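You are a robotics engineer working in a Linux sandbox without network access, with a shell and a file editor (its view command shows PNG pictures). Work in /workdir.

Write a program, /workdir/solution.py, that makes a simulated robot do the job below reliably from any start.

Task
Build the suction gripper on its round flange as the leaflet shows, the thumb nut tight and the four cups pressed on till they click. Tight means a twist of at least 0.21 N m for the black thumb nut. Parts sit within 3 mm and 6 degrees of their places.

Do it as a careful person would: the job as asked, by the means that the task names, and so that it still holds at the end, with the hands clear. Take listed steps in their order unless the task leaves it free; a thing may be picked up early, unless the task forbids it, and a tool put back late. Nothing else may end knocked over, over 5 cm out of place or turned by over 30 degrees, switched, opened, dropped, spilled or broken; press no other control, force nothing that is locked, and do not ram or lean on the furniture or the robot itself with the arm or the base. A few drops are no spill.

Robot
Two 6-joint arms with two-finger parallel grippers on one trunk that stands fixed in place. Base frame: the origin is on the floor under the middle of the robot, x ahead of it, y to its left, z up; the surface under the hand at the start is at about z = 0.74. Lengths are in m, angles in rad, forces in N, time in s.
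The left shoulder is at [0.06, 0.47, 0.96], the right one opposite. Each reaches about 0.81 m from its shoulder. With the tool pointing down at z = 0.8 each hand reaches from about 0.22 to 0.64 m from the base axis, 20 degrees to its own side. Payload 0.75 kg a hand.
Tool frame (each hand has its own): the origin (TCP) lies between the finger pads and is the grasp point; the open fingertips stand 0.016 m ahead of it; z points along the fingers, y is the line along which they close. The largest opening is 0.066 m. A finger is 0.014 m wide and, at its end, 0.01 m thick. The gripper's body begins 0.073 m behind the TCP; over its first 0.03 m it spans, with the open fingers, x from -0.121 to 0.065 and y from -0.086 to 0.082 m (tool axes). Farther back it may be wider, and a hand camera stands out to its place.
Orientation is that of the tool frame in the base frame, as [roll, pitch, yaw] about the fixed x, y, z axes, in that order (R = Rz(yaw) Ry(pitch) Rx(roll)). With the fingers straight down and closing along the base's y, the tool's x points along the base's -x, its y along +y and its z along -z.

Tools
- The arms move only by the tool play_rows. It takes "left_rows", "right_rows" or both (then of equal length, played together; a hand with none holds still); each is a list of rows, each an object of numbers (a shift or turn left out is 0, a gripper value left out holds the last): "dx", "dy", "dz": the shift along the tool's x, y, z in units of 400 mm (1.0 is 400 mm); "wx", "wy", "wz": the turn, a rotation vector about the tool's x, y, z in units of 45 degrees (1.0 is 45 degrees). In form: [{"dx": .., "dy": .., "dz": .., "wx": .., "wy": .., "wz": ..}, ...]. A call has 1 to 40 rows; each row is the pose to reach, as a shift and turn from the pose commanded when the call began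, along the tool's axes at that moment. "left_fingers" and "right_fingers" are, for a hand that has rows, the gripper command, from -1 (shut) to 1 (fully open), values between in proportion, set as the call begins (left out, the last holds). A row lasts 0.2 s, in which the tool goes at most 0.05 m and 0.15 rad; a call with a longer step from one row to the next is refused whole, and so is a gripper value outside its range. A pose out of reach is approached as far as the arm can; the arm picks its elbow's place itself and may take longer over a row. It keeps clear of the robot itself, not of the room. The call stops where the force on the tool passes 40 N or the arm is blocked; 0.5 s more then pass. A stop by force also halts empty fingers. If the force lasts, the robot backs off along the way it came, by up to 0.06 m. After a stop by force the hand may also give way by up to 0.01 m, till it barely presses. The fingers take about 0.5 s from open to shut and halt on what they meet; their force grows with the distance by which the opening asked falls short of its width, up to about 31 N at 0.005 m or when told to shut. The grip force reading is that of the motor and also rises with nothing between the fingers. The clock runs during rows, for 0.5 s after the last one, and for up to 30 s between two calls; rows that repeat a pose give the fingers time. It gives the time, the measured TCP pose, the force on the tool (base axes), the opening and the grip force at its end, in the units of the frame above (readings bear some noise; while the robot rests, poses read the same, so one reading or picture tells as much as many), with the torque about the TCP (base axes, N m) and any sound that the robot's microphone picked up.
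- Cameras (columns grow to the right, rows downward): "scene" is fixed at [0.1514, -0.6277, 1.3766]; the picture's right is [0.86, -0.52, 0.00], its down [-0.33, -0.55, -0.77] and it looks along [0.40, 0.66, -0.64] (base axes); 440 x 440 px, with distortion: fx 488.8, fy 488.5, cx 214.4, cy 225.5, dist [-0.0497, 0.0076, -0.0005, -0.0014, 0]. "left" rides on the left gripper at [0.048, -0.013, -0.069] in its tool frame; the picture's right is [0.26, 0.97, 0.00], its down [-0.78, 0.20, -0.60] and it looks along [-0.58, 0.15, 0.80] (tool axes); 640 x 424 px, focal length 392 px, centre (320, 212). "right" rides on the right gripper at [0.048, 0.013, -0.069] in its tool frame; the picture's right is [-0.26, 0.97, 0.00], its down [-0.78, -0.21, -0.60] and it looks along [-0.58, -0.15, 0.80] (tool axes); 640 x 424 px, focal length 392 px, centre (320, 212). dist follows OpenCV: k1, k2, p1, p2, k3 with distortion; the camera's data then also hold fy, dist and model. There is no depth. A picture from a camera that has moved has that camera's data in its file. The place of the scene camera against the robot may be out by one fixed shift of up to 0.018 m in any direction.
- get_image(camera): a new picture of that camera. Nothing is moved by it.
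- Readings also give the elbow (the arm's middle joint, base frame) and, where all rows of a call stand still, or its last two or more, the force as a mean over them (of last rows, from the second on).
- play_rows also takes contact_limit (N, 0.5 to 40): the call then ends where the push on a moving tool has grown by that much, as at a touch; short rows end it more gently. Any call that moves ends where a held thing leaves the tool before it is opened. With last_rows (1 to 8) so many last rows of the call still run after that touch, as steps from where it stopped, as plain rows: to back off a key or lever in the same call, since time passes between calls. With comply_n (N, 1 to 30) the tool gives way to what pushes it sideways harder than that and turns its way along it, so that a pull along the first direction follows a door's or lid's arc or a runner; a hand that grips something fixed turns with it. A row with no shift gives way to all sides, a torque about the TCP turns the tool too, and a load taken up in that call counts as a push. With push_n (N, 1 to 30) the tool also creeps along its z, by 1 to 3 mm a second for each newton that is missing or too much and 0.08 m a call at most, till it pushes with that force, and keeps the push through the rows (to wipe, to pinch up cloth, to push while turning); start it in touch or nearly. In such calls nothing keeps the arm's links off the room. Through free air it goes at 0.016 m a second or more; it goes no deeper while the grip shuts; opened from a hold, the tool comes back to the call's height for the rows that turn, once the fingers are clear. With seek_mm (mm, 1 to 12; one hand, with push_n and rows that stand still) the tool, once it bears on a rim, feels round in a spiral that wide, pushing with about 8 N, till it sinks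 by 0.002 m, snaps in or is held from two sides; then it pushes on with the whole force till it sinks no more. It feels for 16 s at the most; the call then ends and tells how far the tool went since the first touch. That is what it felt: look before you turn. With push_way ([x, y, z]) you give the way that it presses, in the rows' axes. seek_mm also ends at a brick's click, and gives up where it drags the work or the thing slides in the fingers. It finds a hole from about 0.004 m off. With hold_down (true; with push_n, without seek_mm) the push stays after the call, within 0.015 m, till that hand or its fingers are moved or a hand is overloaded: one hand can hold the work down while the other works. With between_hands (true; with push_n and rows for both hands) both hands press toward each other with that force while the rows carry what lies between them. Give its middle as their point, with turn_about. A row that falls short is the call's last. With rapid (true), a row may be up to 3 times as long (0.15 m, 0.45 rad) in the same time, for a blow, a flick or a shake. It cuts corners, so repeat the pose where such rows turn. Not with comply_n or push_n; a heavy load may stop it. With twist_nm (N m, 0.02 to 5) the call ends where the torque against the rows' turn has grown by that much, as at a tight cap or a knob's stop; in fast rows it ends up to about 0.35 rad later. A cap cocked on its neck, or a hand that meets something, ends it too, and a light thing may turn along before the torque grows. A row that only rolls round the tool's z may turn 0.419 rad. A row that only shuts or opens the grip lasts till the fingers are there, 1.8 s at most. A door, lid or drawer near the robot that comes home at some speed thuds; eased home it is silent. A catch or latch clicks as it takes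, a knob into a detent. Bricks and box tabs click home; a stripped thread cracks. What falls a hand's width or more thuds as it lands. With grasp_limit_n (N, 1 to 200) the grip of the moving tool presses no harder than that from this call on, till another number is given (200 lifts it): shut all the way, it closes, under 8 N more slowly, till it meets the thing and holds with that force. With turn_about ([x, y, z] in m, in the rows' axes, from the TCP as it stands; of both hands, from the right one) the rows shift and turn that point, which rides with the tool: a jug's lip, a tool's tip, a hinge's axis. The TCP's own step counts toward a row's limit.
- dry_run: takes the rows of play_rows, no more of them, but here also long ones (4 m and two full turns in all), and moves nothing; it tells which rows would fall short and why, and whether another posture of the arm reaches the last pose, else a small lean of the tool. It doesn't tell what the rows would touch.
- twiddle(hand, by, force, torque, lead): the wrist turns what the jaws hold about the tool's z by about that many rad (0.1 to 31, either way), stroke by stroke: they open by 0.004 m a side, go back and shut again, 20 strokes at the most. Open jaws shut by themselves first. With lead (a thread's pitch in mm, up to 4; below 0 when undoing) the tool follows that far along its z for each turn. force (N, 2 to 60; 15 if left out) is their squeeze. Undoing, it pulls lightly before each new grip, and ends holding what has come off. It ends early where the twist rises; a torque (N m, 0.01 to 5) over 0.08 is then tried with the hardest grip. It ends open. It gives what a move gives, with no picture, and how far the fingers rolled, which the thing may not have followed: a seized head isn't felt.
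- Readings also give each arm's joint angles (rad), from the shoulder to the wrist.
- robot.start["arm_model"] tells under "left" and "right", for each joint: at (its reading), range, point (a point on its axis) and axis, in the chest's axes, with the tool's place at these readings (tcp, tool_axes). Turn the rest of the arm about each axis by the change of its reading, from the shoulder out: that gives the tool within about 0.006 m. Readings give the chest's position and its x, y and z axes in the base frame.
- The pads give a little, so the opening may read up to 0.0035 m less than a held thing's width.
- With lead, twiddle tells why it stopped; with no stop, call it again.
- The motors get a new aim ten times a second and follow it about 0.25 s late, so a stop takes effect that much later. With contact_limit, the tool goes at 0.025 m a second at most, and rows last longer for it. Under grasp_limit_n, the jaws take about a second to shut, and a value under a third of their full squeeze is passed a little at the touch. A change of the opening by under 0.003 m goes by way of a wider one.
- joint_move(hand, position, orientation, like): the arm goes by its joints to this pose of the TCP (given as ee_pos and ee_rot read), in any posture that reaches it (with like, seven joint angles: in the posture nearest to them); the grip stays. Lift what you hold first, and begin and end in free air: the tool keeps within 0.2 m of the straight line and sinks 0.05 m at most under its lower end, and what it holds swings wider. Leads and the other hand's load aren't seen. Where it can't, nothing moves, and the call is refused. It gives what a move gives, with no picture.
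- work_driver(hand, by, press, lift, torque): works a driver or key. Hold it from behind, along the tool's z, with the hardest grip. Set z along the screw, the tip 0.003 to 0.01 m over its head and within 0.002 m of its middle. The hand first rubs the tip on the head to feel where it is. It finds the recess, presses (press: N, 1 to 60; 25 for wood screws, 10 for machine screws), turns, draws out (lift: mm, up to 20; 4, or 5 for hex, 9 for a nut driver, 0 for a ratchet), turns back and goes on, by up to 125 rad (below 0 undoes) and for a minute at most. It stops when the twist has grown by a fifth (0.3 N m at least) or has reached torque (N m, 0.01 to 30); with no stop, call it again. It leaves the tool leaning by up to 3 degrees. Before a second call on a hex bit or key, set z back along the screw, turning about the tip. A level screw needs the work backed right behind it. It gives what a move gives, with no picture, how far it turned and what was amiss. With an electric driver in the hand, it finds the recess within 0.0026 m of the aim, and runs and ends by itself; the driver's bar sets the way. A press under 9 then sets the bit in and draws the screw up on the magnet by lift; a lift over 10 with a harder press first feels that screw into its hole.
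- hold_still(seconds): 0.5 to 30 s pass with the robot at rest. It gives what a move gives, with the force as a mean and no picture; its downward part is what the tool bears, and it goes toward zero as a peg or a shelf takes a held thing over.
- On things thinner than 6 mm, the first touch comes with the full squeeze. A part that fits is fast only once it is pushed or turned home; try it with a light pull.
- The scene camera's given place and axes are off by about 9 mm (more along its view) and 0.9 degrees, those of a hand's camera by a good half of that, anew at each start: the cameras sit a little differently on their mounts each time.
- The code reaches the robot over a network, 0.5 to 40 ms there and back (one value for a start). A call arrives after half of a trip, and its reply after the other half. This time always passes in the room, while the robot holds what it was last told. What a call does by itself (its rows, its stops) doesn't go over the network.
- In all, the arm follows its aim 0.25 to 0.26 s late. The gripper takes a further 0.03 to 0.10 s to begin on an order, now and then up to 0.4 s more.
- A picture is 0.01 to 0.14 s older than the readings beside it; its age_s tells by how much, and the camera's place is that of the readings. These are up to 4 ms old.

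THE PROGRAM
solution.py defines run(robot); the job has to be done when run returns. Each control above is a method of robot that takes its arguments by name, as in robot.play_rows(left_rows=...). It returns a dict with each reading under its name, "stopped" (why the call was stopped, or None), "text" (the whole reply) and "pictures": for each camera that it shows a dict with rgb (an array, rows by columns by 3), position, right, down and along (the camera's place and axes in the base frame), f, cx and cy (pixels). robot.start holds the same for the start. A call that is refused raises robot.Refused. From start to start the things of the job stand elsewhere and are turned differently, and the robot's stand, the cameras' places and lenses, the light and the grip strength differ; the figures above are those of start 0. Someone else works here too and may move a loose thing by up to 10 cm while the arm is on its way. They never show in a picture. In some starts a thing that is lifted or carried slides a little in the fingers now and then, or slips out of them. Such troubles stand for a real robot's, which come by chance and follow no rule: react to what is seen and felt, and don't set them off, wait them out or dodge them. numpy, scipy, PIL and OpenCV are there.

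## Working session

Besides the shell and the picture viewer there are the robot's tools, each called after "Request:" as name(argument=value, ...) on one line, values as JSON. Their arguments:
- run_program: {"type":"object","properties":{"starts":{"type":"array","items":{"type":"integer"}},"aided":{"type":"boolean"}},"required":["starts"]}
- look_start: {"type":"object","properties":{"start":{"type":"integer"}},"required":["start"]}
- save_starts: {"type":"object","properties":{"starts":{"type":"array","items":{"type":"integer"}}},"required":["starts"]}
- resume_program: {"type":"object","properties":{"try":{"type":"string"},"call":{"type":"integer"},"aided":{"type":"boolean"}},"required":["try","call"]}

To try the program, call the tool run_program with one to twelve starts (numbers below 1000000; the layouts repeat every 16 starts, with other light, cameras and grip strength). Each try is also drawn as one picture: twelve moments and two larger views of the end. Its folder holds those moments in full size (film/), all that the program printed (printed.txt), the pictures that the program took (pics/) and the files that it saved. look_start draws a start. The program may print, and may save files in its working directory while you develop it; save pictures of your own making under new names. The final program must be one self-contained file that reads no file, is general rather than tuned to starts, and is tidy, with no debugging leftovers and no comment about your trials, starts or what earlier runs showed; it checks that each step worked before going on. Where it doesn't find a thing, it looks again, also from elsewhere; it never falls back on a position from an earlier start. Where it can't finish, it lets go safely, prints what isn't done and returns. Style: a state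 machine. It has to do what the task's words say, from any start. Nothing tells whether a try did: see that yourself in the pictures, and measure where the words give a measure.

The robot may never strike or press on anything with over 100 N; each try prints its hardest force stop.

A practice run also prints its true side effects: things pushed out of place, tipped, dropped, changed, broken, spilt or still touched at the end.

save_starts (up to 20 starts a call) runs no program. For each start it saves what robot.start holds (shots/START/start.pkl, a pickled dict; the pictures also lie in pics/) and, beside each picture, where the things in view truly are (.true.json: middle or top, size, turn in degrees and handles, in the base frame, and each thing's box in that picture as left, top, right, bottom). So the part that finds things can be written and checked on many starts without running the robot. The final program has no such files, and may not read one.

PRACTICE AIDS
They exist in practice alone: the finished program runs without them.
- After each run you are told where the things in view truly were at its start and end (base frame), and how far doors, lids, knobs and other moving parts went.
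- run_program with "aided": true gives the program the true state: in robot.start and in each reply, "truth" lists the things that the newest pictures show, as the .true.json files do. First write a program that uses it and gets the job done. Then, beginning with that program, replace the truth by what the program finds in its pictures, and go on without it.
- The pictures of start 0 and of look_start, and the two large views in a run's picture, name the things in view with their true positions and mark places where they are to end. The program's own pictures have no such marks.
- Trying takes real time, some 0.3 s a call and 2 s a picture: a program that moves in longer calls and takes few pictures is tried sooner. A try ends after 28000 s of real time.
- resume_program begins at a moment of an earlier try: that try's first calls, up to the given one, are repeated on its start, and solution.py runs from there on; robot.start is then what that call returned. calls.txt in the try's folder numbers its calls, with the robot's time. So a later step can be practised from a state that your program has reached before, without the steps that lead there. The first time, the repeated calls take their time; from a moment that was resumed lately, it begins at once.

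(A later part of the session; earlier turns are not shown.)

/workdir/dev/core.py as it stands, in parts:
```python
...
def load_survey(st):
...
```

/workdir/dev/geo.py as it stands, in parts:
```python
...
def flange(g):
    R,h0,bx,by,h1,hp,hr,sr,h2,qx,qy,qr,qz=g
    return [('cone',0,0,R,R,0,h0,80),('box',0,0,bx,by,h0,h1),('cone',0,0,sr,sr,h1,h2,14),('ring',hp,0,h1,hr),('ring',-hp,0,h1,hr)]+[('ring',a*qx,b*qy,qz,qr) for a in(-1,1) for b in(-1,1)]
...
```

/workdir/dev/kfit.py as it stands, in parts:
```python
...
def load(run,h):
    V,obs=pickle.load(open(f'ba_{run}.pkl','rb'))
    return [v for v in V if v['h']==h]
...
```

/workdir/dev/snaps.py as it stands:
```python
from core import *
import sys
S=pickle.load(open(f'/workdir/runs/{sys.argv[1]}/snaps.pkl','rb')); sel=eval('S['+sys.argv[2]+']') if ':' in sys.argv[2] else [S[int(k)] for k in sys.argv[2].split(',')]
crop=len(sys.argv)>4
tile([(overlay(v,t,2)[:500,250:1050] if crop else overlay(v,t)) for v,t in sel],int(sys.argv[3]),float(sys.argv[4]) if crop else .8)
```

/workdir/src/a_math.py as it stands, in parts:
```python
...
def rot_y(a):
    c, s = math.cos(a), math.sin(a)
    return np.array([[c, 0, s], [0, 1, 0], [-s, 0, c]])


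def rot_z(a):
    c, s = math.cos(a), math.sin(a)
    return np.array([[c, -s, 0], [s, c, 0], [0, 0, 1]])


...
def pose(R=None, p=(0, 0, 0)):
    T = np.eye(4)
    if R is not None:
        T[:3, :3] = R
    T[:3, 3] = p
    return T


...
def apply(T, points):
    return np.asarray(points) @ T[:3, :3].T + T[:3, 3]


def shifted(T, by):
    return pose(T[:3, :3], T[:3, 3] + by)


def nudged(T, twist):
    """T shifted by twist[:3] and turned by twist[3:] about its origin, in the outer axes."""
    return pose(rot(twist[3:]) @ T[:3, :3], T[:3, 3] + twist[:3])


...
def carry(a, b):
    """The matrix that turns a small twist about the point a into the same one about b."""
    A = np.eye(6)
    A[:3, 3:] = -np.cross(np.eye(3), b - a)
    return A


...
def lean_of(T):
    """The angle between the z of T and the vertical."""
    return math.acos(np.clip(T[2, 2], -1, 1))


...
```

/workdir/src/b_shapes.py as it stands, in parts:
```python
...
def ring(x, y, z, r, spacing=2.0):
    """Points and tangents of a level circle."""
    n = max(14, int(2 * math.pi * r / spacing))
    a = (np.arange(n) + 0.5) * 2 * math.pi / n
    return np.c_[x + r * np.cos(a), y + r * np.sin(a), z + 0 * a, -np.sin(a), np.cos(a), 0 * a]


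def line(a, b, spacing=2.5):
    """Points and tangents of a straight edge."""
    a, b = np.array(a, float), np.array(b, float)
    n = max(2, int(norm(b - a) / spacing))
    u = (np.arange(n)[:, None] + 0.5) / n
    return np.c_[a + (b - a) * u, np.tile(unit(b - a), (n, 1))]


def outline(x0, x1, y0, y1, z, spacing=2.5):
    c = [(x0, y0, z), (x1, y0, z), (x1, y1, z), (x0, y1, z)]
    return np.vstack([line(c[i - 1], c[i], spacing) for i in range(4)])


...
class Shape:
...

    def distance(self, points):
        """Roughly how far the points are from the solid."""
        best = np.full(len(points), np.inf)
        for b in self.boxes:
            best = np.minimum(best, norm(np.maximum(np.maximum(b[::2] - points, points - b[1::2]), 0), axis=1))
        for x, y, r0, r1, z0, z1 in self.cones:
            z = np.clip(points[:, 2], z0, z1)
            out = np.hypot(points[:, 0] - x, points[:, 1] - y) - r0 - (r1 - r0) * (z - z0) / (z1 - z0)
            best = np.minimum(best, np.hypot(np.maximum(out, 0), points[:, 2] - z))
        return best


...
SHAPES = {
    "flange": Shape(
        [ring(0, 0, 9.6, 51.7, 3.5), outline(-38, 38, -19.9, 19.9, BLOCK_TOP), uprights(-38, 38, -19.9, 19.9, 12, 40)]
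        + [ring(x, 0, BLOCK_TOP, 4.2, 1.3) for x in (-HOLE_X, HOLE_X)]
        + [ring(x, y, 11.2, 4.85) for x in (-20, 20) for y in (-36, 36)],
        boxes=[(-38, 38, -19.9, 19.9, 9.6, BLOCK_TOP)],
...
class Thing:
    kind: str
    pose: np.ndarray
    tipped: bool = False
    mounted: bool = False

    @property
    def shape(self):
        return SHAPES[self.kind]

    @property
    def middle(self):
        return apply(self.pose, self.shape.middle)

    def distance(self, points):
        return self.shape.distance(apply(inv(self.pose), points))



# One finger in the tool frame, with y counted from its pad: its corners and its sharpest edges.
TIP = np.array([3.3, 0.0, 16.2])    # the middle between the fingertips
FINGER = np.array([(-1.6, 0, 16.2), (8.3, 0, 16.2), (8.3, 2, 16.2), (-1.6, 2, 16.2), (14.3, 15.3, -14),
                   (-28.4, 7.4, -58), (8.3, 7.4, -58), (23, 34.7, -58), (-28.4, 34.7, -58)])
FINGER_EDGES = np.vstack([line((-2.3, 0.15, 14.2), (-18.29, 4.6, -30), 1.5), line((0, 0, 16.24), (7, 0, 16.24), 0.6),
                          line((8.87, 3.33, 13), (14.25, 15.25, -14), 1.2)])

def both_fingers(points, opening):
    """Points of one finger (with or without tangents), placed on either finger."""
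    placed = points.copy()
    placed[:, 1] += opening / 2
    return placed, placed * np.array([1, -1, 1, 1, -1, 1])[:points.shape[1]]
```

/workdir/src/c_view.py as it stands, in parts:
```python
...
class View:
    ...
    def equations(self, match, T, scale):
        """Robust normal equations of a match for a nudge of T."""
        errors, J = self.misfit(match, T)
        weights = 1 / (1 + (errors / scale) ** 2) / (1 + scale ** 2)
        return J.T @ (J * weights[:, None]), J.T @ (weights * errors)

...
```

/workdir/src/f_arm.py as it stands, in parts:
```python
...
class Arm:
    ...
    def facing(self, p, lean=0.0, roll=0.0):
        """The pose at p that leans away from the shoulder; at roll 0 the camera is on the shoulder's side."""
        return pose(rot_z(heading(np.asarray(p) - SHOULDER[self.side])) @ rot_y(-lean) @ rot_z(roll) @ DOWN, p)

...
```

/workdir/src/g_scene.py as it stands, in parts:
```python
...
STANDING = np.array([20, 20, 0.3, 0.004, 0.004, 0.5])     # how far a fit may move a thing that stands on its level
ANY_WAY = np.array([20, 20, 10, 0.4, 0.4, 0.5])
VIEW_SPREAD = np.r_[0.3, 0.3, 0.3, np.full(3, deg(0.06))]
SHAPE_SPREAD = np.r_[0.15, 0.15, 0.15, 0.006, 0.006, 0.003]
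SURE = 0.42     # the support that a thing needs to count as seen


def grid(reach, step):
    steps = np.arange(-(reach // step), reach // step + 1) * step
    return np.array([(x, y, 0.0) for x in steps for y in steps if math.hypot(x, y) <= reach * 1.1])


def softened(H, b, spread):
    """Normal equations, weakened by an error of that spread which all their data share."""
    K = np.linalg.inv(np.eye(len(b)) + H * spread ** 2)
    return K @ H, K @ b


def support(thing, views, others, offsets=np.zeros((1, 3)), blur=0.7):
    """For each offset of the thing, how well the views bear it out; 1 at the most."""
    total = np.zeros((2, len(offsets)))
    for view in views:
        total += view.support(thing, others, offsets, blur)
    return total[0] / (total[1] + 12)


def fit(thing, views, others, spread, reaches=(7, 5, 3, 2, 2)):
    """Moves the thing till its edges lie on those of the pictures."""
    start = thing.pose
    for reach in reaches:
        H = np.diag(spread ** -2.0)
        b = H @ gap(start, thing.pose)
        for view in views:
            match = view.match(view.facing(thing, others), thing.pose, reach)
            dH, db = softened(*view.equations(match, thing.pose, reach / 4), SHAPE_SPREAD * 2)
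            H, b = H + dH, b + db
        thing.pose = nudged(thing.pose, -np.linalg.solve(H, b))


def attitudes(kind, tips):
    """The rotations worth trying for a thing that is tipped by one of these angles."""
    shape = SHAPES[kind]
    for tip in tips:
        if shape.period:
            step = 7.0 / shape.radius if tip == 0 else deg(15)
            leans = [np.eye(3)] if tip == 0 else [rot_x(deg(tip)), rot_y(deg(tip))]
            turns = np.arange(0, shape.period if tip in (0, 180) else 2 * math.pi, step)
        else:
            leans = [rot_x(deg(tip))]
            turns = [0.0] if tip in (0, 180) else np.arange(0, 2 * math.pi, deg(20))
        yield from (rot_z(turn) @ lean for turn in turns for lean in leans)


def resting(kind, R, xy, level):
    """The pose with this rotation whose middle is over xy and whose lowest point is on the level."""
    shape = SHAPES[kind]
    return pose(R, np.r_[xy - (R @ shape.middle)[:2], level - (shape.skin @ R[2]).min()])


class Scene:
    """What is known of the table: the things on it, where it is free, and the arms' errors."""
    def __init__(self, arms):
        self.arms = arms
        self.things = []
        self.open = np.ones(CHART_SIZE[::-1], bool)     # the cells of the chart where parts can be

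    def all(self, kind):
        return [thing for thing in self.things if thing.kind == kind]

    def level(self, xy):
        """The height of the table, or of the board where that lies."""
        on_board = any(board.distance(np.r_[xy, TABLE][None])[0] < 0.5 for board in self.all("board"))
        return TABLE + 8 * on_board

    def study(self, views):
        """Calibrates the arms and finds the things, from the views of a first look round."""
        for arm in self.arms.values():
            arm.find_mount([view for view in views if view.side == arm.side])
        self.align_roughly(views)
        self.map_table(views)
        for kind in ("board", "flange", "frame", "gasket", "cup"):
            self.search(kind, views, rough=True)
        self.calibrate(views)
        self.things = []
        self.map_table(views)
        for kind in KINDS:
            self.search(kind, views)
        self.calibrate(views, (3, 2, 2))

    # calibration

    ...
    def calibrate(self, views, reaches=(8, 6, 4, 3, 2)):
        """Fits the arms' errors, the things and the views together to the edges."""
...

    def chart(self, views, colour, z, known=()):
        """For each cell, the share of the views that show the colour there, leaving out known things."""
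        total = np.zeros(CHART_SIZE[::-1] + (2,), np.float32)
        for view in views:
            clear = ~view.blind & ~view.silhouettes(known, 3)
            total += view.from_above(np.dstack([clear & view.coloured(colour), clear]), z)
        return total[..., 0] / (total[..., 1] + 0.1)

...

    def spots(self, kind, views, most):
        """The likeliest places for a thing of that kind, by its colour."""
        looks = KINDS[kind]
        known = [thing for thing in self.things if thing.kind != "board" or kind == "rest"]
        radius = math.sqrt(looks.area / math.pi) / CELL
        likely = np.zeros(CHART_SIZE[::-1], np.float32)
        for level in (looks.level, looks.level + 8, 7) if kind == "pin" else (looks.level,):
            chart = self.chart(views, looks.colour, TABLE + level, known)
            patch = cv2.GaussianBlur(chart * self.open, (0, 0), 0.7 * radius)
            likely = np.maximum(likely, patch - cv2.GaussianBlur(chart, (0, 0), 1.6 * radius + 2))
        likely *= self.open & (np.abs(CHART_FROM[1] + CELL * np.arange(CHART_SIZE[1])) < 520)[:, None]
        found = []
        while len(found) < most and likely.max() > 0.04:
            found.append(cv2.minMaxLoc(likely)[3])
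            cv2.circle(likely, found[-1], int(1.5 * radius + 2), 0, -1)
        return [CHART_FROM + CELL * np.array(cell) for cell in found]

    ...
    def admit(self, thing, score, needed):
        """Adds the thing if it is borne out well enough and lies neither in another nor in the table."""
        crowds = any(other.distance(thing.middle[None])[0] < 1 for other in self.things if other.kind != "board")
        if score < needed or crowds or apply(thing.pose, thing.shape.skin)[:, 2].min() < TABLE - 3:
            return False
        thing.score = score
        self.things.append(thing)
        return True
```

```bash
cd /workdir; cat runs/016_start24/log.txt | sed 's/; the commanded pose is now the measured one//; s/the left tool went since the first touch/went/' | cut -c1-520
```

```text
checkpoint survey 32
empty down [0.86, -0.26, 1.41]
empty up [0.2, -0.23, -2.16]
seen flange [-0.27  -0.156  0.003] 0.83
seen flange [ 0.325 -0.022  0.   ] 0.78
  down 10 [ 1.  -0.9  2.3] F [ 1.3 -0.9  2.2] M [ 0.12  0.07 -0.02] w 60.1 g 0
  down 3 [0.2 0.6 1.3] F [ 1.  -0.8  2.1] M [0.13 0.08 0.  ] w 60.1 g 0
  down 0 [ 3.5  0.4 -0. ] F [-1.2  1.1  0.6] M [ 0.09  0.08 -0.01] w 60.1 g 0
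shut [ 2.5  0.6 -1.2] F [ 2.7 -2.3  3. ] M [ 0.26  0.13 -0.04] w 39.8 g 34 
lifted F [ 0.2  0.2 -6.9] M [-0.08 -0.1  -0.02] w 39.8 g 33
in hand [ 0.081  0.195 -0.117  0.002  0.006  0.001] [0.696]
flange up [0.56, -0.51, -7.61]
flange down [0.43, -0.57, -3.4]
  down 8 [ 1.  -2.3  0.3] F [ 3.3 -4.4 -6.9] M [ 0.09  0.05 -0.02] w 39.8 g 33
  down 2 [ 2.4 -0.8  2.5] F [ 1.2 -0.5 -2.9] M [0.07 0.08 0.01] w 39.8 g 33
  down 0 [ 2.4 -2.1  4. ] F [-0.7  1.  -4. ] M [ 0.01 -0.08  0.  ] w 39.8 g 33
0.8544527463338516 [440.715 147.172 740.078]
seen cup [-0.052 -0.456  0.003] 0.78
seen cup [-0.055 -0.234  0.004] 0.74
  down 10 [-1.2  0.8  0.7] F [-1.7  1.   0.1] M [0.01 0.08 0.03] w 49.6 g 0
  down 3 [-1.3 -0.6 -0.2] F [-1.7  2.1  3.1] M [ 0.1   0.12 -0.01] w 49.6 g 0
  down 0 [2.  0.7 0.5] F [ 0.1 -0.9  1.5] M [ 0.09  0.12 -0.02] w 49.6 g 0
shut [3.1 0.5 0.5] F [-0.4  0.   0.5] M [ 0.04  0.09 -0.04] w 30.3 g 33 stops so far: 1
lifted F [-0.2 -0.3 -2.3] M [-0.05 -0.11 -0.01] w 30.3 g 33
in hand [-2.035 -0.035 -0.062 -0.011 -0.039  0.   ] [0.565]
  down 14 [-0.9  0.9 14.3] F [ 0.7 -0.1  1.1] M [0.02 0.11 0.  ] w 30.3 g 33 stops so far: 1
  down 8 [-0.5  0.1  8.5] F [0.9 0.8 2.2] M [0.03 0.14 0.  ] w 30.3 g 33 stops so far: 1
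  down 4 [ 0.9 -0.5  3.8] F [ 0.8 -0.1  2.2] M [0.04 0.1  0.  ] w 30.3 g 33 stops so far: 1
  down 1.5 [0.6 0.  1. ] F [ 0.2 -0.9  1.5] M [-0.02  0.14 -0.02] w 30.3 g 33 stops so far: 1
  down -1 [-0.2 -0.7 -1.5] F [ 1.1 -1.3  1.4] M [ 0.08  0.12 -0.05] w 30.3 g 33 stops so far: 1
  down -3 [ 1.4 -0.2 -1.9] F [-5.   0.6  0.8] M [-0.06 -0.15  0.01] w 30.3 g 33 stops so far: 1
  down -5 [-1.6 -0.3 -7. ] F [-1.1  0.4  1. ] M [-0.01 -0.12  0.01] w 30.3 g 34 stops so far: 1
  down -7 [ 0.6  0.2 -6.1] F [-3.9  1.4  1.1] M [-0.05 -0.11  0.02] w 30.3 g 33 stops so far: 1
  down -9 [-0.7 -0.4 -9.5] F [ 1.3 -0.3  1.4] M [ 0.05  0.08 -0.02] w 30.3 g 33 stops so far: 1
  down -11 [  1.1   0.1 -10.4] F [-5.1  1.2  1.1] M [ 0.08 -0.22 -0.01] w 30.3 g 33 heard: snap | stops so far: 1
  down -12 [  1.5   0.2 -11. ] F [ 0.  -0.3 11.3] M [0.17 0.18 0.03] w 30.3 g 33 stops so far: 1
push 4 [  1.3   0.1 -10.8] F [ 3.3 -0.6  5.9] M [0.22 0.07 0.03] w 30.3 g 33 [3.58, -0.7, 6.28] stops so far: 1
push 8 [  1.4   0.1 -10.9] F [ 1.2 -0.4  8.9] M [ 0.23  0.09 -0.01] w 30.3 g 33 [1.46, 0.22, 9.75] stops so far: 1
push 12 [  1.8   0.1 -11. ] F [-0.6 -0.1 12.2] M [0.15 0.11 0.01] w 30.3 g 33 [-1.43, 0.54, 13.52] stops so far: 1
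push 16 [  2.5   0.  -11.2] F [-1.7  0.3 15.5] M [ 0.09  0.17 -0.05] w 30.3 g 33 [-3.41, 0.97, 17.07] stops so far: 1
seen nut [ 0.928 -0.538  0.002] 0.47
seen nut [-0.212  0.334 -0.001] 0.51
  down 10 [-0.2 -2.7 -0.1] F [ 1.5 -0.9  2. ] M [ 0.07  0.1  -0.06] w 50.0 g 0
  down 3 [ 0.1 -0.3  0.2] F [-1.1  0.7  2. ] M [0.09 0.08 0.03] w 50.0 g 0
  down 0 [ 0.6 -0.7  0.4] F [-0.3  1.2  1.4] M [ 0.13  0.07 -0.02] w 50.0 g 0
shut [ 0.4 -1.   0.3] F [ 0.3  1.  -1.3] M [-0.02 -0.01  0.02] w 30.6 g 33 stops so far: 1
lifted F [-0.1 -0.9 -2.5] M [-0.11 -0.03  0.01] w 30.6 g 33
in hand [-1.232  0.53   1.076 -0.009 -0.023  0.   ] [0.537]
flange [ 0.056  0.095 -0.046  0.    -0.     0.001] [0.854]
  down 14 [-1.3  0.9 -1.6]
  down 8 [ 0.7  0.2 -0.1]
  down 4 [-0.   0.1 -0.1]
  down 1.5 [0.8 0.2 0.8]
near [0.8 0.2 2.3] [-0.001 -0.002 -0.001] F [-4.   3.6 -0.4] M [-0.1  -0.1  -0.03] w 30.6 g 33
push [ 3.3 -0.3 -6.1] [-0.005 -0.005 -0.001] F [-1.8 -0.2  7. ] M [ 0.32 -0.12  0.08] w 30.6 g 33 stops so far: 1
checkpoint nut 120
twiddle [0.5 0.7 1.2] [-0.008  0.004 -0.843] F [ 2.6 -1.8  0. ] M [0.01 0.   0.  ] w 65.8 g 0 stops so far: 1 | fingers rolled: 3.997 | strokes: 3
twiddle [ 2.1  2.  -1.7] [-0.028  0.014 -1.393] F [-2.2  2.1  0.5] M [-0.08 -0.02  0.  ] w 47.9 g 0 stops so far: 1 | fingers rolled: 10.001 | strokes: 5
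twiddle [ 4.2 -0.5  5. ] [ 0.023 -0.01   0.709] F [ 1.8 -1.3  2.4] M [0.   0.01 0.01] w 0.5 g 10 stops so far: 1 | fingers rolled: 1.047 | strokes: 1 | stopped: the grip shut on nothing
twiddle [ 4.2 -0.5  5. ] [ 0.023 -0.01   0.709] F [ 1.3 -2.   1.8] M [-0.01  0.    0.02] w 0.5 g 10 stops so far: 1 | fingers rolled: 0.0 | strokes: 0 | stopped: the jaws are shut, and hold nothing
twiddle [ 4.2 -0.6  5. ] [ 0.022 -0.009  0.709] F [ 0.5 -0.7  2.5] M [0.06 0.02 0.  ] w 0.5 g 9 stops so far: 1 | fingers rolled: 0.0 | strokes: 0 | stopped: the jaws are shut, and hold nothing
twiddle [ 4.2 -0.6  5. ] [ 0.022 -0.009  0.709] F [ 0.2 -0.5  1.5] M [0.   0.03 0.02] w 0.5 g 10 stops so far: 1 | fingers rolled: 0.0 | strokes: 0 | stopped: the jaws are shut, and hold nothing
twiddle [ 4.2 -0.6  5. ] [ 0.022 -0.009  0.709] F [ 0.6 -0.8  2.7] M [-0.01 -0.03  0.  ] w 0.5 g 10 stops so far: 1 | fingers rolled: 0.0 | strokes: 0 | stopped: the jaws are shut, and hold nothing
twiddle [ 4.1 -0.5  5. ] [ 0.022 -0.009  0.709] F [ 0.8 -1.3  2.5] M [ 0.01 -0.04 -0.01] w 0.5 g 10 stops so far: 1 | fingers rolled: 0.0 | strokes: 0 | stopped: the jaws are shut, and hold nothing
[439.834 147.285 740.043] 0.16695030368764974
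```

```bash
cd /workdir; grep -n "stops so far" runs/016_start24/replies.txt | head -2 | cut -c1-900;  cd dev; export OMP_NUM_THREADS=1 OPENBLAS_NUM_THREADS=1; python3 snaps.py 016_start24 2,6,7,8,13,16,17,18,19,20,21,27 4
```

```text
89:   t: 107.8 | left_ft_force: [-3.8, 2.1, -5.0] | left_gripper_width: 0.0398 | left_grip_force: 33.2 | right_ft_force: [1.3, -0.1, 0.9] | right_gripper_width: 0.0661 | right_grip_force: 0.1 | left joints allow a turn about the tool's z of: [3.84, -2.094] | stops so far: 1 | stopped in row 4 (left hand): the arm was blocked; the commanded pose is now the measured one
91:   t: 109.6 | left_ft_force: [3.3, -4.4, -6.9] | left_gripper_width: 0.0398 | left_grip_force: 33.0 | right_ft_force: [-0.5, -1.1, 0.0] | right_gripper_width: 0.0661 | right_grip_force: 0.0 | left joints allow a turn about the tool's z of: [3.84, -2.094] | stops so far: 1
```

View /workdir/pics/a.png

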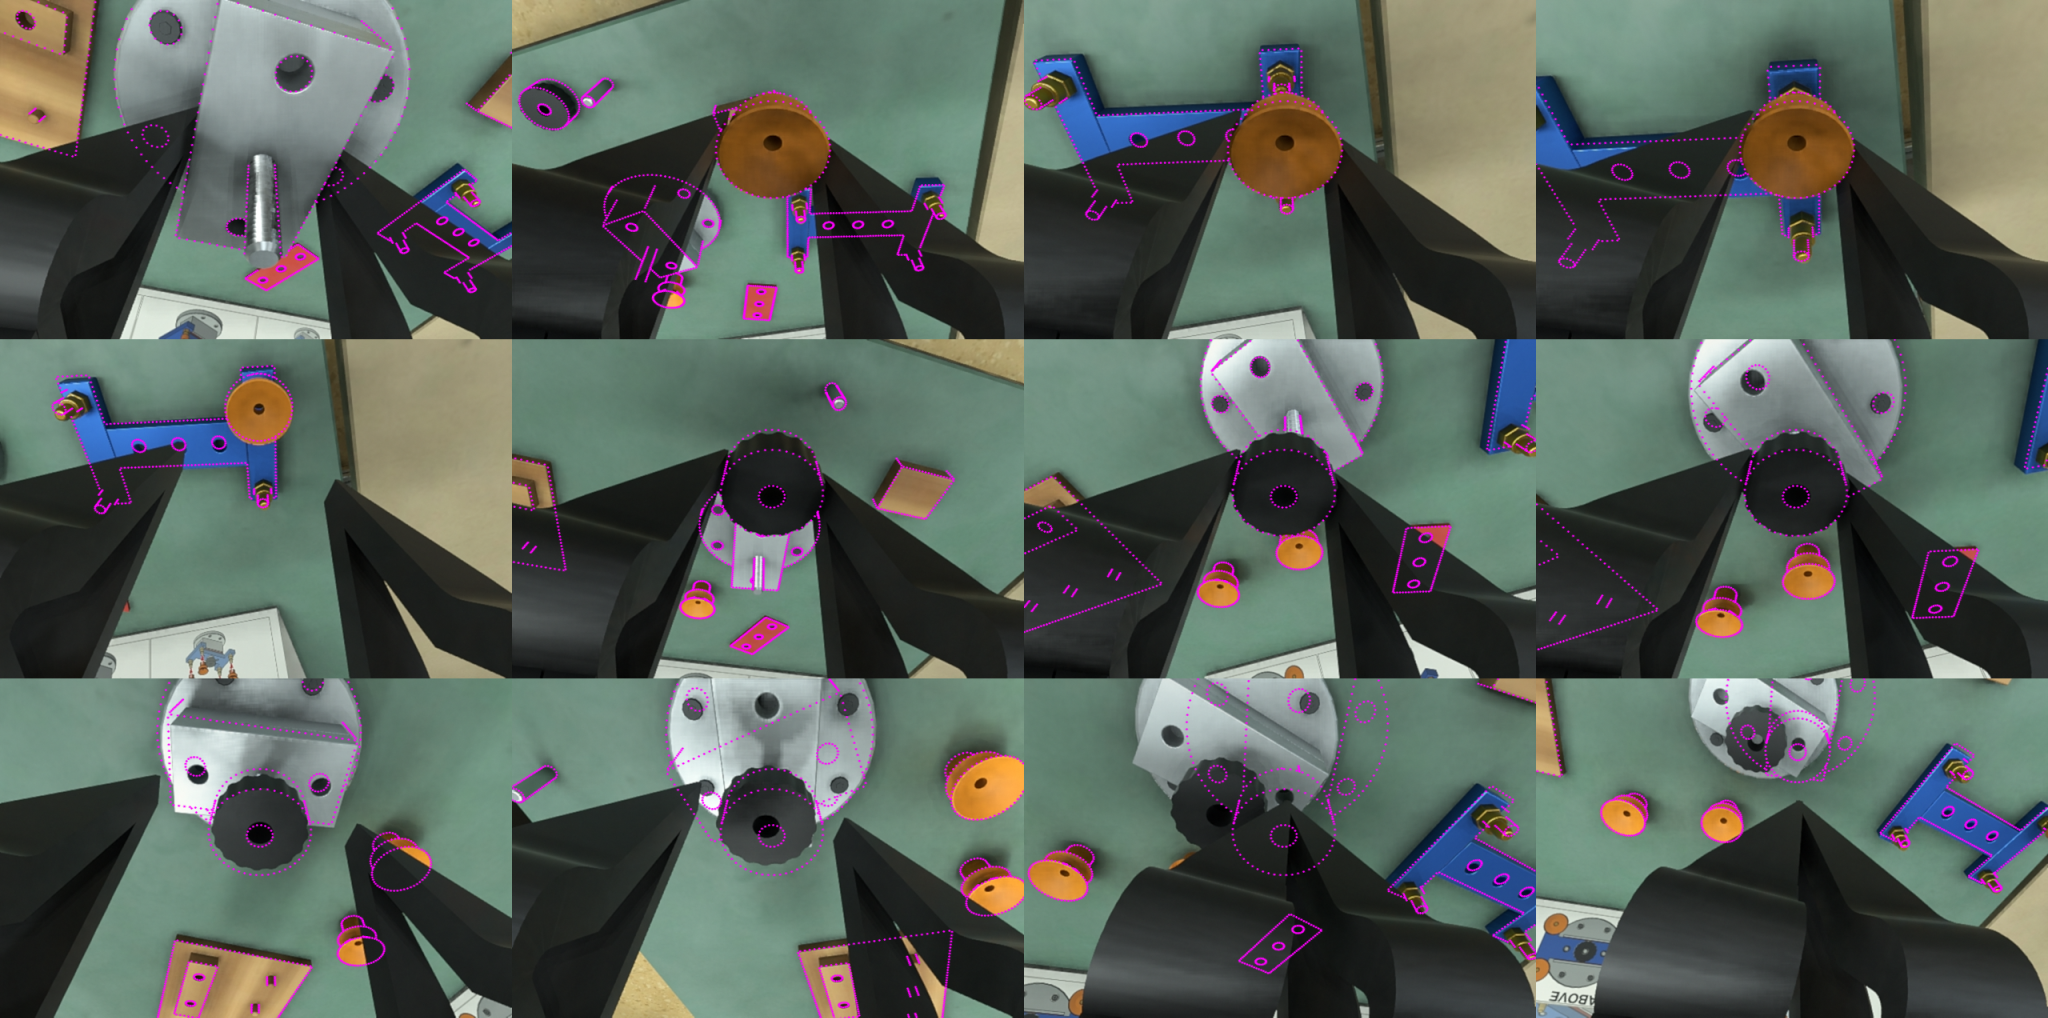

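```bash
cd /workdir
sed -n 86,92p runs/016_start24/replies.txt | cut -c1-150; cd dev; export OMP_NUM_THREADS=1 OPENBLAS_NUM_THREADS=1; cat > mk.py <<'E'
from core import *
import sys
for st in map(int,sys.argv[1:]):
    arms,V=load_survey(st); S=Scene(arms); S.study(V)
    for a in arms.values(): a.robot=None
    pickle.dump((S,V),open(f'/workdir/dev/scene{st}.pkl','wb'))
    for t in S.things:
        if t.tipped: print(st,t.kind,t.pose[:3,3].round(1),'z of axes',t.pose[2,:3].round(2))
E
(python3 mk.py 1 19 27 22 30 16 > /tmp/a.txt &) ; python3 mk.py 21 23 26 28 29 31; sleep 5; cat /tmp/a.txt
```

```text
# 52 hold_still {'seconds': 1}
   t: 106.6 | left_ft_force: [0.3, -0.6, -3.4] | left_mean force: [0.43, -0.57, -3.4] | left_gripper_width: 0.0398 | left_grip_force: 32.9 | right_ft_
# 53 play_rows {'left_rows': 7}
   t: 107.8 | left_ft_force: [-3.8, 2.1, -5.0] | left_gripper_width: 0.0398 | left_grip_force: 33.2 | right_ft_force: [1.3, -0.1, 0.9] | right_gripper
# 54 play_rows {'left_rows': 6}
   t: 109.6 | left_ft_force: [3.3, -4.4, -6.9] | left_gripper_width: 0.0398 | left_grip_force: 33.0 | right_ft_force: [-0.5, -1.1, 0.0] | right_grippe
# 55 play_rows {'left_rows': 2}
```

```bash
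sleep 25; cat /tmp/a.txt; ls /workdir/dev/*.pkl; cd /workdir; sed -n 50,58p runs/016_start24/calls.txt | cut -c1-300; python3 - <<'E'
import pickle
s=pickle.load(open('/workdir/shots/0/start.pkl','rb')); print([k for k in s.keys()])
E
```

```text
1 gasket [536.4 168.6 749.5] z of axes [-0.24 -0.03  0.97]
19 gasket [333.7 147.6 749.3] z of axes [-0.08  0.36  0.93]
27 gasket [260.7 209.4 750.7] z of axes [0.   0.61 0.79]
22 cup [410.9 -51.7 772.4] z of axes [-0.11  0.52 -0.85]
30 cup [364.  -68.4 748.3] z of axes [-0.01  0.94  0.35]
/workdir/dev/G.pkl
/workdir/dev/ba_004_start0.pkl
/workdir/dev/ba_004_start2.pkl
/workdir/dev/ba_004_start4.pkl
/workdir/dev/k2.pkl
/workdir/dev/k3.pkl
/workdir/dev/scene1.pkl
/workdir/dev/scene16.pkl
/workdir/dev/scene19.pkl
/workdir/dev/scene21.pkl
/workdir/dev/scene22.pkl
/workdir/dev/scene23.pkl
/workdir/dev/scene26.pkl
/workdir/dev/scene27.pkl
/workdir/dev/scene28.pkl
/workdir/dev/scene29.pkl
/workdir/dev/scene30.pkl
/workdir/dev/scene31.pkl
50 103.9 s hold_still
51 105.1 s play_rows
52 106.6 s hold_still
53 107.8 s play_rows
54 109.6 s play_rows
55 110.5 s play_rows
56 111.4 s play_rows
57 112.4 s play_rows
58 113.9 s play_rows
['stopped', 'text', 't', 'left_ee_pos', 'left_ee_rot', 'left_ft_force', 'left_wrist_torque', 'left_gripper_width', 'left_grip_force', 'left_joint angles', 'left_elbow', 'right_ee_pos', 'right_ee_rot', 'right_ft_force', 'right_wrist_torque', 'right_gripper_width', 'right_grip_force', 'right_joint angles', 'right_elbow', 'chest position', 'chest axes', 'pictures', 'arm_model']
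```

```bash
cd /workdir; python3 - <<'E'
import re
# ---- shapes
s=open('src/b_shapes.py').read()
s=s.replace('''    def distance(self, points):
        """Roughly how far the points are from the solid."""
        best = np.full(len(points), np.inf)
        for b in self.boxes:
''','''    def distance(self, points, skip=0):
        """Roughly how far the points are from the solid, leaving out its first few boxes."""
        best = np.full(len(points), np.inf)
        for b in self.boxes[skip:]:
''')
s=s.replace('''    tipped: bool = False
    mounted: bool = False

''','''    tipped: bool = False
    riders: list = field(default_factory=list)      # the parts mounted on it

''')
s=s.replace('''    def distance(self, points):
        return self.shape.distance(apply(inv(self.pose), points))


''','''    @property
    def skin(self):
        return apply(self.pose, self.shape.skin)

    @property
    def group(self):
        return [self] + self.riders

    def distance(self, points, skip=0):
        return self.shape.distance(apply(inv(self.pose), points), skip)

    def put(self, T):
        """Gives the thing a new pose; its riders go along."""
        motion = T @ inv(self.pose)
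        for thing in self.riders:
            thing.pose = motion @ thing.pose
        self.pose = T

''')
open('src/b_shapes.py','w').write(s)
# ---- scene
s=open('src/g_scene.py').read()
a=s.index('def support('); b=s.index('def attitudes(')
s=s[:a]+'''def support(thing, views, others, offsets=np.zeros((1, 3)), blur=0.7):
    """For each offset of the thing, how well the views bear it out; 1 at the most."""
    total = np.zeros((2, len(offsets)))
    for view in views:
        for member in thing.group:
            total += view.support(member, others, offsets, blur)
    return total[0] / (total[1] + 12)


def fit(thing, views, others, spread, reaches=(7, 5, 3, 2, 2), axes=np.eye(3), start=None):
    """Moves the thing till its edges lie on those of the pictures. The spread about the start is in those axes."""
    start, axes = thing.pose if start is None else start, np.kron(np.eye(2), axes)
    for reach in reaches:
        H = axes @ np.diag(spread ** -2.0) @ axes.T
        b = H @ gap(start, thing.pose)
        for view in views:
            for member in thing.group:
                match = view.match(view.facing(member, others), member.pose, reach)
                dH, db = softened(*view.equations(match, member.pose, reach / 4), SHAPE_SPREAD * 2)
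                A = carry(thing.pose[:3, 3], member.pose[:3, 3])
                H, b = H + A.T @ dH @ A, b + A.T @ db
        thing.put(nudged(thing.pose, -np.linalg.solve(H, b)))


def snap_to(thing, views, others, offsets, turns):
    """Puts the thing at the best of these offsets and turns; the smaller ones win a near tie."""
    start, best = thing.pose, (-1.0, thing.pose)
    for turn in turns:
        thing.put(nudged(start, np.r_[0, 0, 0, turn]))
        scores = support(thing, views, others, offsets, 2.0) * (1 - 0.3 * norm(turn))
        scores *= 1 - 0.15 * np.minimum(norm(offsets, axis=1) / 12, 1)
        best = max(best, (scores.max(), shifted(thing.pose, offsets[scores.argmax()])), key=lambda pair: pair[0])
    thing.put(best[1])


'''+s[b:]
s=s.replace('''ANY_WAY = np.array([20, 20, 10, 0.4, 0.4, 0.5])
''','''LYING = np.array([20, 20, 1, 0.06, 0.06, 0.5])
ANY_WAY = np.array([20, 20, 10, 0.4, 0.4, 0.5])
''')
s=s.replace('''SURE = 0.42     # the support that a thing needs to count as seen
''','''SURE = 0.42     # the support that a thing needs to count as found
STILL_THERE = 0.3       # and to count as seen again where it was
SLAB_EDGE, SLAB_HEIGHT = 196.0, 96.0    # of the robot's stand
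''')
s=s.replace('''        self.open = np.ones(CHART_SIZE[::-1], bool)     # the cells of the chart where parts can be
''','''        self.open = np.ones(CHART_SIZE[::-1], bool)     # the cells of the chart where parts can be
        self.heights = np.zeros(CHART_SIZE[::-1])       # of what stands around the work place
''')
s=s.replace('''    def level(self, xy):
        """The height of the table, or of the board where that lies."""
        on_board = any(board.distance(np.r_[xy, TABLE][None])[0] < 0.5 for board in self.all("board"))
        return TABLE + 8 * on_board
''','''    def floor(self, points):
        """The height of the table under the points, or of the board where that lies."""
        levels = np.full(len(points), TABLE)
        for board in self.all("board"):
            levels += 8 * (board.distance(points * (1, 1, 0) + UP * (TABLE + 4)) < 0.5)
        return levels

    def level(self, xy):
        return self.floor(np.r_[xy, 0][None])[0]

    def room(self, points, ignored=()):
        """How far the points keep from the things and from what stands around; the floor doesn't count."""
        cells = np.clip(np.rint((points[:, :2] - CHART_FROM) / CELL), 0, np.array(CHART_SIZE) - 1).astype(int)
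        heights = self.heights[cells[:, 1], cells[:, 0]]
        best = np.min((points[:, 2] - TABLE - heights)[heights > 0] / 2, initial=40.0)
        for thing in self.things:
            near = norm(points - thing.middle, axis=1) < thing.shape.size + best
            if near.any() and thing not in ignored:
                best = min(best, thing.distance(points[near], thing.kind == "board").min())
        return best
''')
s=s.replace('''        self.calibrate(views, (3, 2, 2))
''','''        self.calibrate(views, (3, 2, 2))
        self.map_heights(views)
''')
s=s.replace('''    def chart(self, views, colour, z, known=()):''','''    def chart(self, views, colour, z, known=(), unseen=0.0):''')
s=s.replace("return total[..., 0] / (total[..., 1] + 0.1)","return (total[..., 0] + 0.1 * unseen) / (total[..., 1] + 0.1)")
s=s.replace('''    def spots(self''','''    def map_heights(self, views):
        """The leaflet rises from its front edge, and what isn't mat to the far sides is someone else's."""
        x, y = (CHART_FROM[k] + CELL * np.arange(CHART_SIZE[k]) for k in (0, 1))
        behind = np.maximum.accumulate(~self.open & (x > 540), axis=1)
        heights = np.minimum(np.cumsum(behind, axis=1) * CELL * math.tan(deg(60)), 280)
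        strange = (self.chart(views, "mat", TABLE, self.things, 1.0) < 0.25) & (np.abs(y) > 450)[:, None]
        heights = np.maximum(heights, 70 * cv2.morphologyEx(strange.astype(np.uint8), cv2.MORPH_OPEN, np.ones((5, 5))))
        self.heights = cv2.dilate(heights, np.ones((5, 5)))
        self.heights[:, x < SLAB_EDGE] = SLAB_HEIGHT

    def track(self, thing, views, reach=12.0, turn=0.15):
        """Finds a thing again near where it was. Returns whether it is there."""
        start = thing.pose
        step = 5 / thing.shape.radius if thing.shape.period or thing.tipped else 1.0
        turns = UP * np.arange(-(turn // step), turn // step + 1)[:, None] * step
        snap_to(thing, views, self.things, grid(reach, 1.5 + reach / 50), turns)
        fit(thing, views, self.things, LYING if thing.tipped else STANDING)
        if support(thing, views, self.things)[0] < STILL_THERE:
            thing.put(start)
            return False
        return True

    def spots(self''')
s=s.replace('''        thing.score = score
''','')
s=s.replace("apply(thing.pose, thing.shape.skin)[:, 2].min()","thing.skin[:, 2].min()")
open('src/g_scene.py','w').write(s)
E
cat > src/h_plan.py <<'E'


# ---------------------------------------------------------------- grasps and where they fit


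def patch(x0, x1, y0, y1, z, spacing):
    xs, ys = (np.linspace(a, b, 2 + int((b - a) / spacing)) for a, b in ((x0, x1), (y0, y1)))
    return np.array([(x, y, z) for x in xs for y in ys])


FINGER_POINTS = np.vstack([
    patch(np.interp(z, (-58, 16.2), (-28.4, -1.6)), np.interp(z, (-58, 16.2), (23, 8.3)),
          np.interp(z, (-58, 16.2), (7.4, 0)), np.interp(z, (-58, 16.2), (34.7, 2)), z, 4 + (16 - z) / 6)
    for z in (16.2, 12, 7, 1, -6, -14, -24, -35, -46, -58)])
BODY_POINTS = np.vstack([patch(-121, 65, -86, 86, -73, 16), outline(-121, 65, -86, 86, -103, 25)[:, :3],
                         patch(28, 66, -36, 36, -57, 14)] + [ring(0, 0, z, 55, 25)[:, :3] for z in (-150, -200, -240)])
FARTHEST_WRIST = 594.0
LEAST_ROOM = 1.5


def hand_points(opening):
    return np.vstack([*both_fingers(FINGER_POINTS, opening), BODY_POINTS])


@dataclass(eq=False)
class Grasp:
    hold: np.ndarray    # the thing's pose in the tool frame
    width: float
    cost: float         # what speaks against it
    exact: bool         # whether the thing can be mounted in this grasp
    give: float         # by how much the fingers may stop short


def grasps(spot, pad, width, slants, steepest, cost=0.0, turn=0.0, give=2.0):
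    """Grasps with a spot of the thing at the pad point, the hand slanting by these angles about its closing line."""
    found = []
    for slant in slants:
        R = rot_z(turn) @ rot_y(deg(slant)) @ DOWN
        found.append(Grasp(inv(pose(R, spot - R @ pad)), width, cost, abs(slant) <= steepest, give))
    return found


SLANTS = np.arange(-60, 61, 7.5)
GRASPS = {
    "pin": grasps((0, 0, 20.5), (3.3, 0, 13.7), 7.8, SLANTS, 45, give=2.5),
    "gasket": [grasp for x in (0, -14, 14, -29, 29) for grasp in
               grasps((x, 0, 1.5), (3.3, 0, 15.5), 33.6, SLANTS[2:-2], 23 - abs(x), abs(x) / 15, give=3.0)],
    "frame": [grasp for x in (0, -18, 18) for grasp in
              grasps((x, 0, 6), (3.3, 0, 13), 31.8, SLANTS[2:-2], 15 - abs(x), abs(x) / 12)],
    "washer": grasps((0, 0, 1.5), (3.3, 0, 15.5), 24, SLANTS, 23, give=3.0),
    "nut": grasps((0, 0, 7.5), (0, 0, 12), 31.6, [0], 0) + grasps((0, 0, 7.5), (3, 0, 12), 31.6, SLANTS, -1, 0.3),
    "cup": grasps((0, 0, 27), (2, 0, 3), 31, SLANTS, 38, give=5.0)
    + grasps((0, 0, 6), (3.3, 0, 13), 16.7, np.r_[120:241:7.5], -1, 1.0),
    "flange": grasps((0, 0, 28), (2, 0, 6), 39.8, SLANTS[2:-2], -1)
    + [grasp for turn in range(30, 180, 30) for grasp in
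       grasps((0, 0, 62), (3.3, 0, 11), 7.4, SLANTS[2:-2], -1, 4.0, deg(turn))],
}
BOTH_WAYS_UP = ("pin", "gasket", "washer", "nut")
ALL_ROUND = np.arange(0, 2 * math.pi, deg(15))


def spins(kind):
    """The turns about its own axis that leave a thing looking the same."""
    return (0, math.pi) if SHAPES[kind].period else ALL_ROUND


def likenesses(thing):
    """All poses in which the thing would look as it does."""
    T, middle = thing.pose, thing.shape.middle
    if not thing.shape.period:
        T = T @ pose(rot_z(math.atan2(T[2, 1], T[2, 0])))   # one of the spins is to have a level y
    ways = [T, T @ pose(rot_y(math.pi), 2 * middle)] if thing.kind in BOTH_WAYS_UP else [T]
    return [way @ pose(rot_z(spin)) for way in ways if len(ways) == 1 or way[2, 2] > -0.3 for spin in spins(thing.kind)]


def backed(T, distance):
    return shifted(T, -distance * T[:3, 2])


def wrist_of(arm, T):
    return T[:3, 3] - WRIST_TO_TCP * T[:3, 2] - SHOULDER[arm.side] - arm.errors[:3]


def strain(arm, T):
    """What speaks against a pose of the hand: its lean, a stretched arm, joints near their limits."""
    lean, reach = math.pi - lean_of(T), norm(wrist_of(arm, T))
    if lean > deg(56) or reach > FARTHEST_WRIST:
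        return math.inf
    slack = arm.slack(T)
    if slack < 0.1:
        return math.inf
    return (lean / deg(22)) ** 2 + (max(reach - 530, 0) / 25) ** 2 + 4 * max(0.6 - slack, 0) ** 2


@dataclass
class Stance:
    """A pose of the hand, how far its fingers are to open there, and what speaks against it."""
    cost: float = math.inf
    tool: np.ndarray = None
    opening: float = 0.0


def cheapest(options):
    return min(options, key=lambda option: option.cost, default=Stance())


class Planner:
    """Finds poses for the hands that are in reach and keep clear of everything."""

    def __init__(self, scene):
        self.scene = scene

    def over_floor(self, T, opening):
        """The pose, drawn back as far as it takes to keep the fingertips off the floor; and how far that is."""
        points = apply(T, np.vstack(both_fingers(FINGER_POINTS, opening)))
        short = max((self.scene.floor(points) + 0.7 - points[:, 2]).max(), 0) / -T[2, 2]
        return backed(T, short), short

    def crowding(self, T, opening, ignored):
        """What speaks against the hand being at T and backing away from there."""
        body = apply(T, BODY_POINTS)
        points = apply(T, hand_points(opening))
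        room = min(self.scene.room(np.vstack([points, points - 25 * T[:3, 2]]), ignored),
                   (body[:, 2] - self.scene.floor(body)).min() - 4)
        return math.inf if room < LEAST_ROOM else max(9 - room, 0) ** 2 / 10

    def stance(self, arm, poses, grasp, thing, clear_by=0.0, bound=math.inf):
        """The best of these poses at which to take or leave the thing, if one costs less than the bound."""
        best = Stance(bound)
        for cost, k in sorted((strain(arm, T), k) for k, T in enumerate(poses)):
            if cost >= best.cost:
                break
            for spare, doubt in ((16, 0.0), (10, 0.6), (6, 2.5)):
                opening = min(grasp.width + spare, WIDEST)
                T, short = self.over_floor(poses[k], opening)
                if short <= grasp.give and cost + doubt + short / 3 < best.cost:
                    crowding = self.crowding(shifted(T, UP * clear_by), opening, thing.group)
                    best = cheapest([best, Stance(cost + doubt + short / 3 + crowding, T, opening)])
        return best if best.tool is not None else Stance()

    def pick(self, arm, thing, grasp, bound=math.inf):
        return self.stance(arm, [T @ inv(grasp.hold) for T in likenesses(thing)], grasp, thing, bound=bound)

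    def mount(self, arm, thing, grasp, seat, bound=math.inf):
        """The stance with the thing at the pose of its seat."""
        poses = [seat @ pose(rot_z(spin)) @ inv(grasp.hold) for spin in spins(thing.kind)]
        return self.stance(arm, poses, grasp, thing, 4.0, bound)

    def set_down(self, arm, thing, grasp, xy, tilt, bound=math.inf):
        """The stance with the thing on the table at xy, tilted by that angle in the plane of the grasp."""
        tips = [np.eye(3)] if tilt == 0 else [rot_y(tilt), rot_y(-tilt)]
        poses = [resting(thing.kind, rot_z(turn) @ tip, xy, TABLE) @ inv(grasp.hold) for turn in ALL_ROUND for tip in tips]
        return self.stance(arm, poses, grasp, thing, 0.0, bound)

    def free_spots(self, thing, radius):
        """Spots on the mat, and how far a disc of that radius there is from the other things."""
        spots = np.array([(x, y, TABLE) for x in np.arange(260, 560, 10.0) for y in np.arange(-380, 381, 10.0)])
        free = cv2.distanceTransform((self.scene.open & (self.scene.heights == 0)).astype(np.uint8), cv2.DIST_L2, 3)
        cells = np.rint((spots[:, :2] - CHART_FROM) / CELL).astype(int)
        room = free[cells[:, 1], cells[:, 0]] * CELL
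        for other in self.scene.things:
            if other not in thing.group:
                shadow = cv2.convexHull(other.skin[:, :2].astype(np.float32))
                room = np.minimum(room, [-cv2.pointPolygonTest(shadow, spot, True) for spot in spots[:, :2].tolist()])
        return spots[:, :2], room - radius


def reach_of(arm, xy):
    return norm(xy - SHOULDER[arm.side][:2], axis=-1)
E
```

```text
(no output)
```

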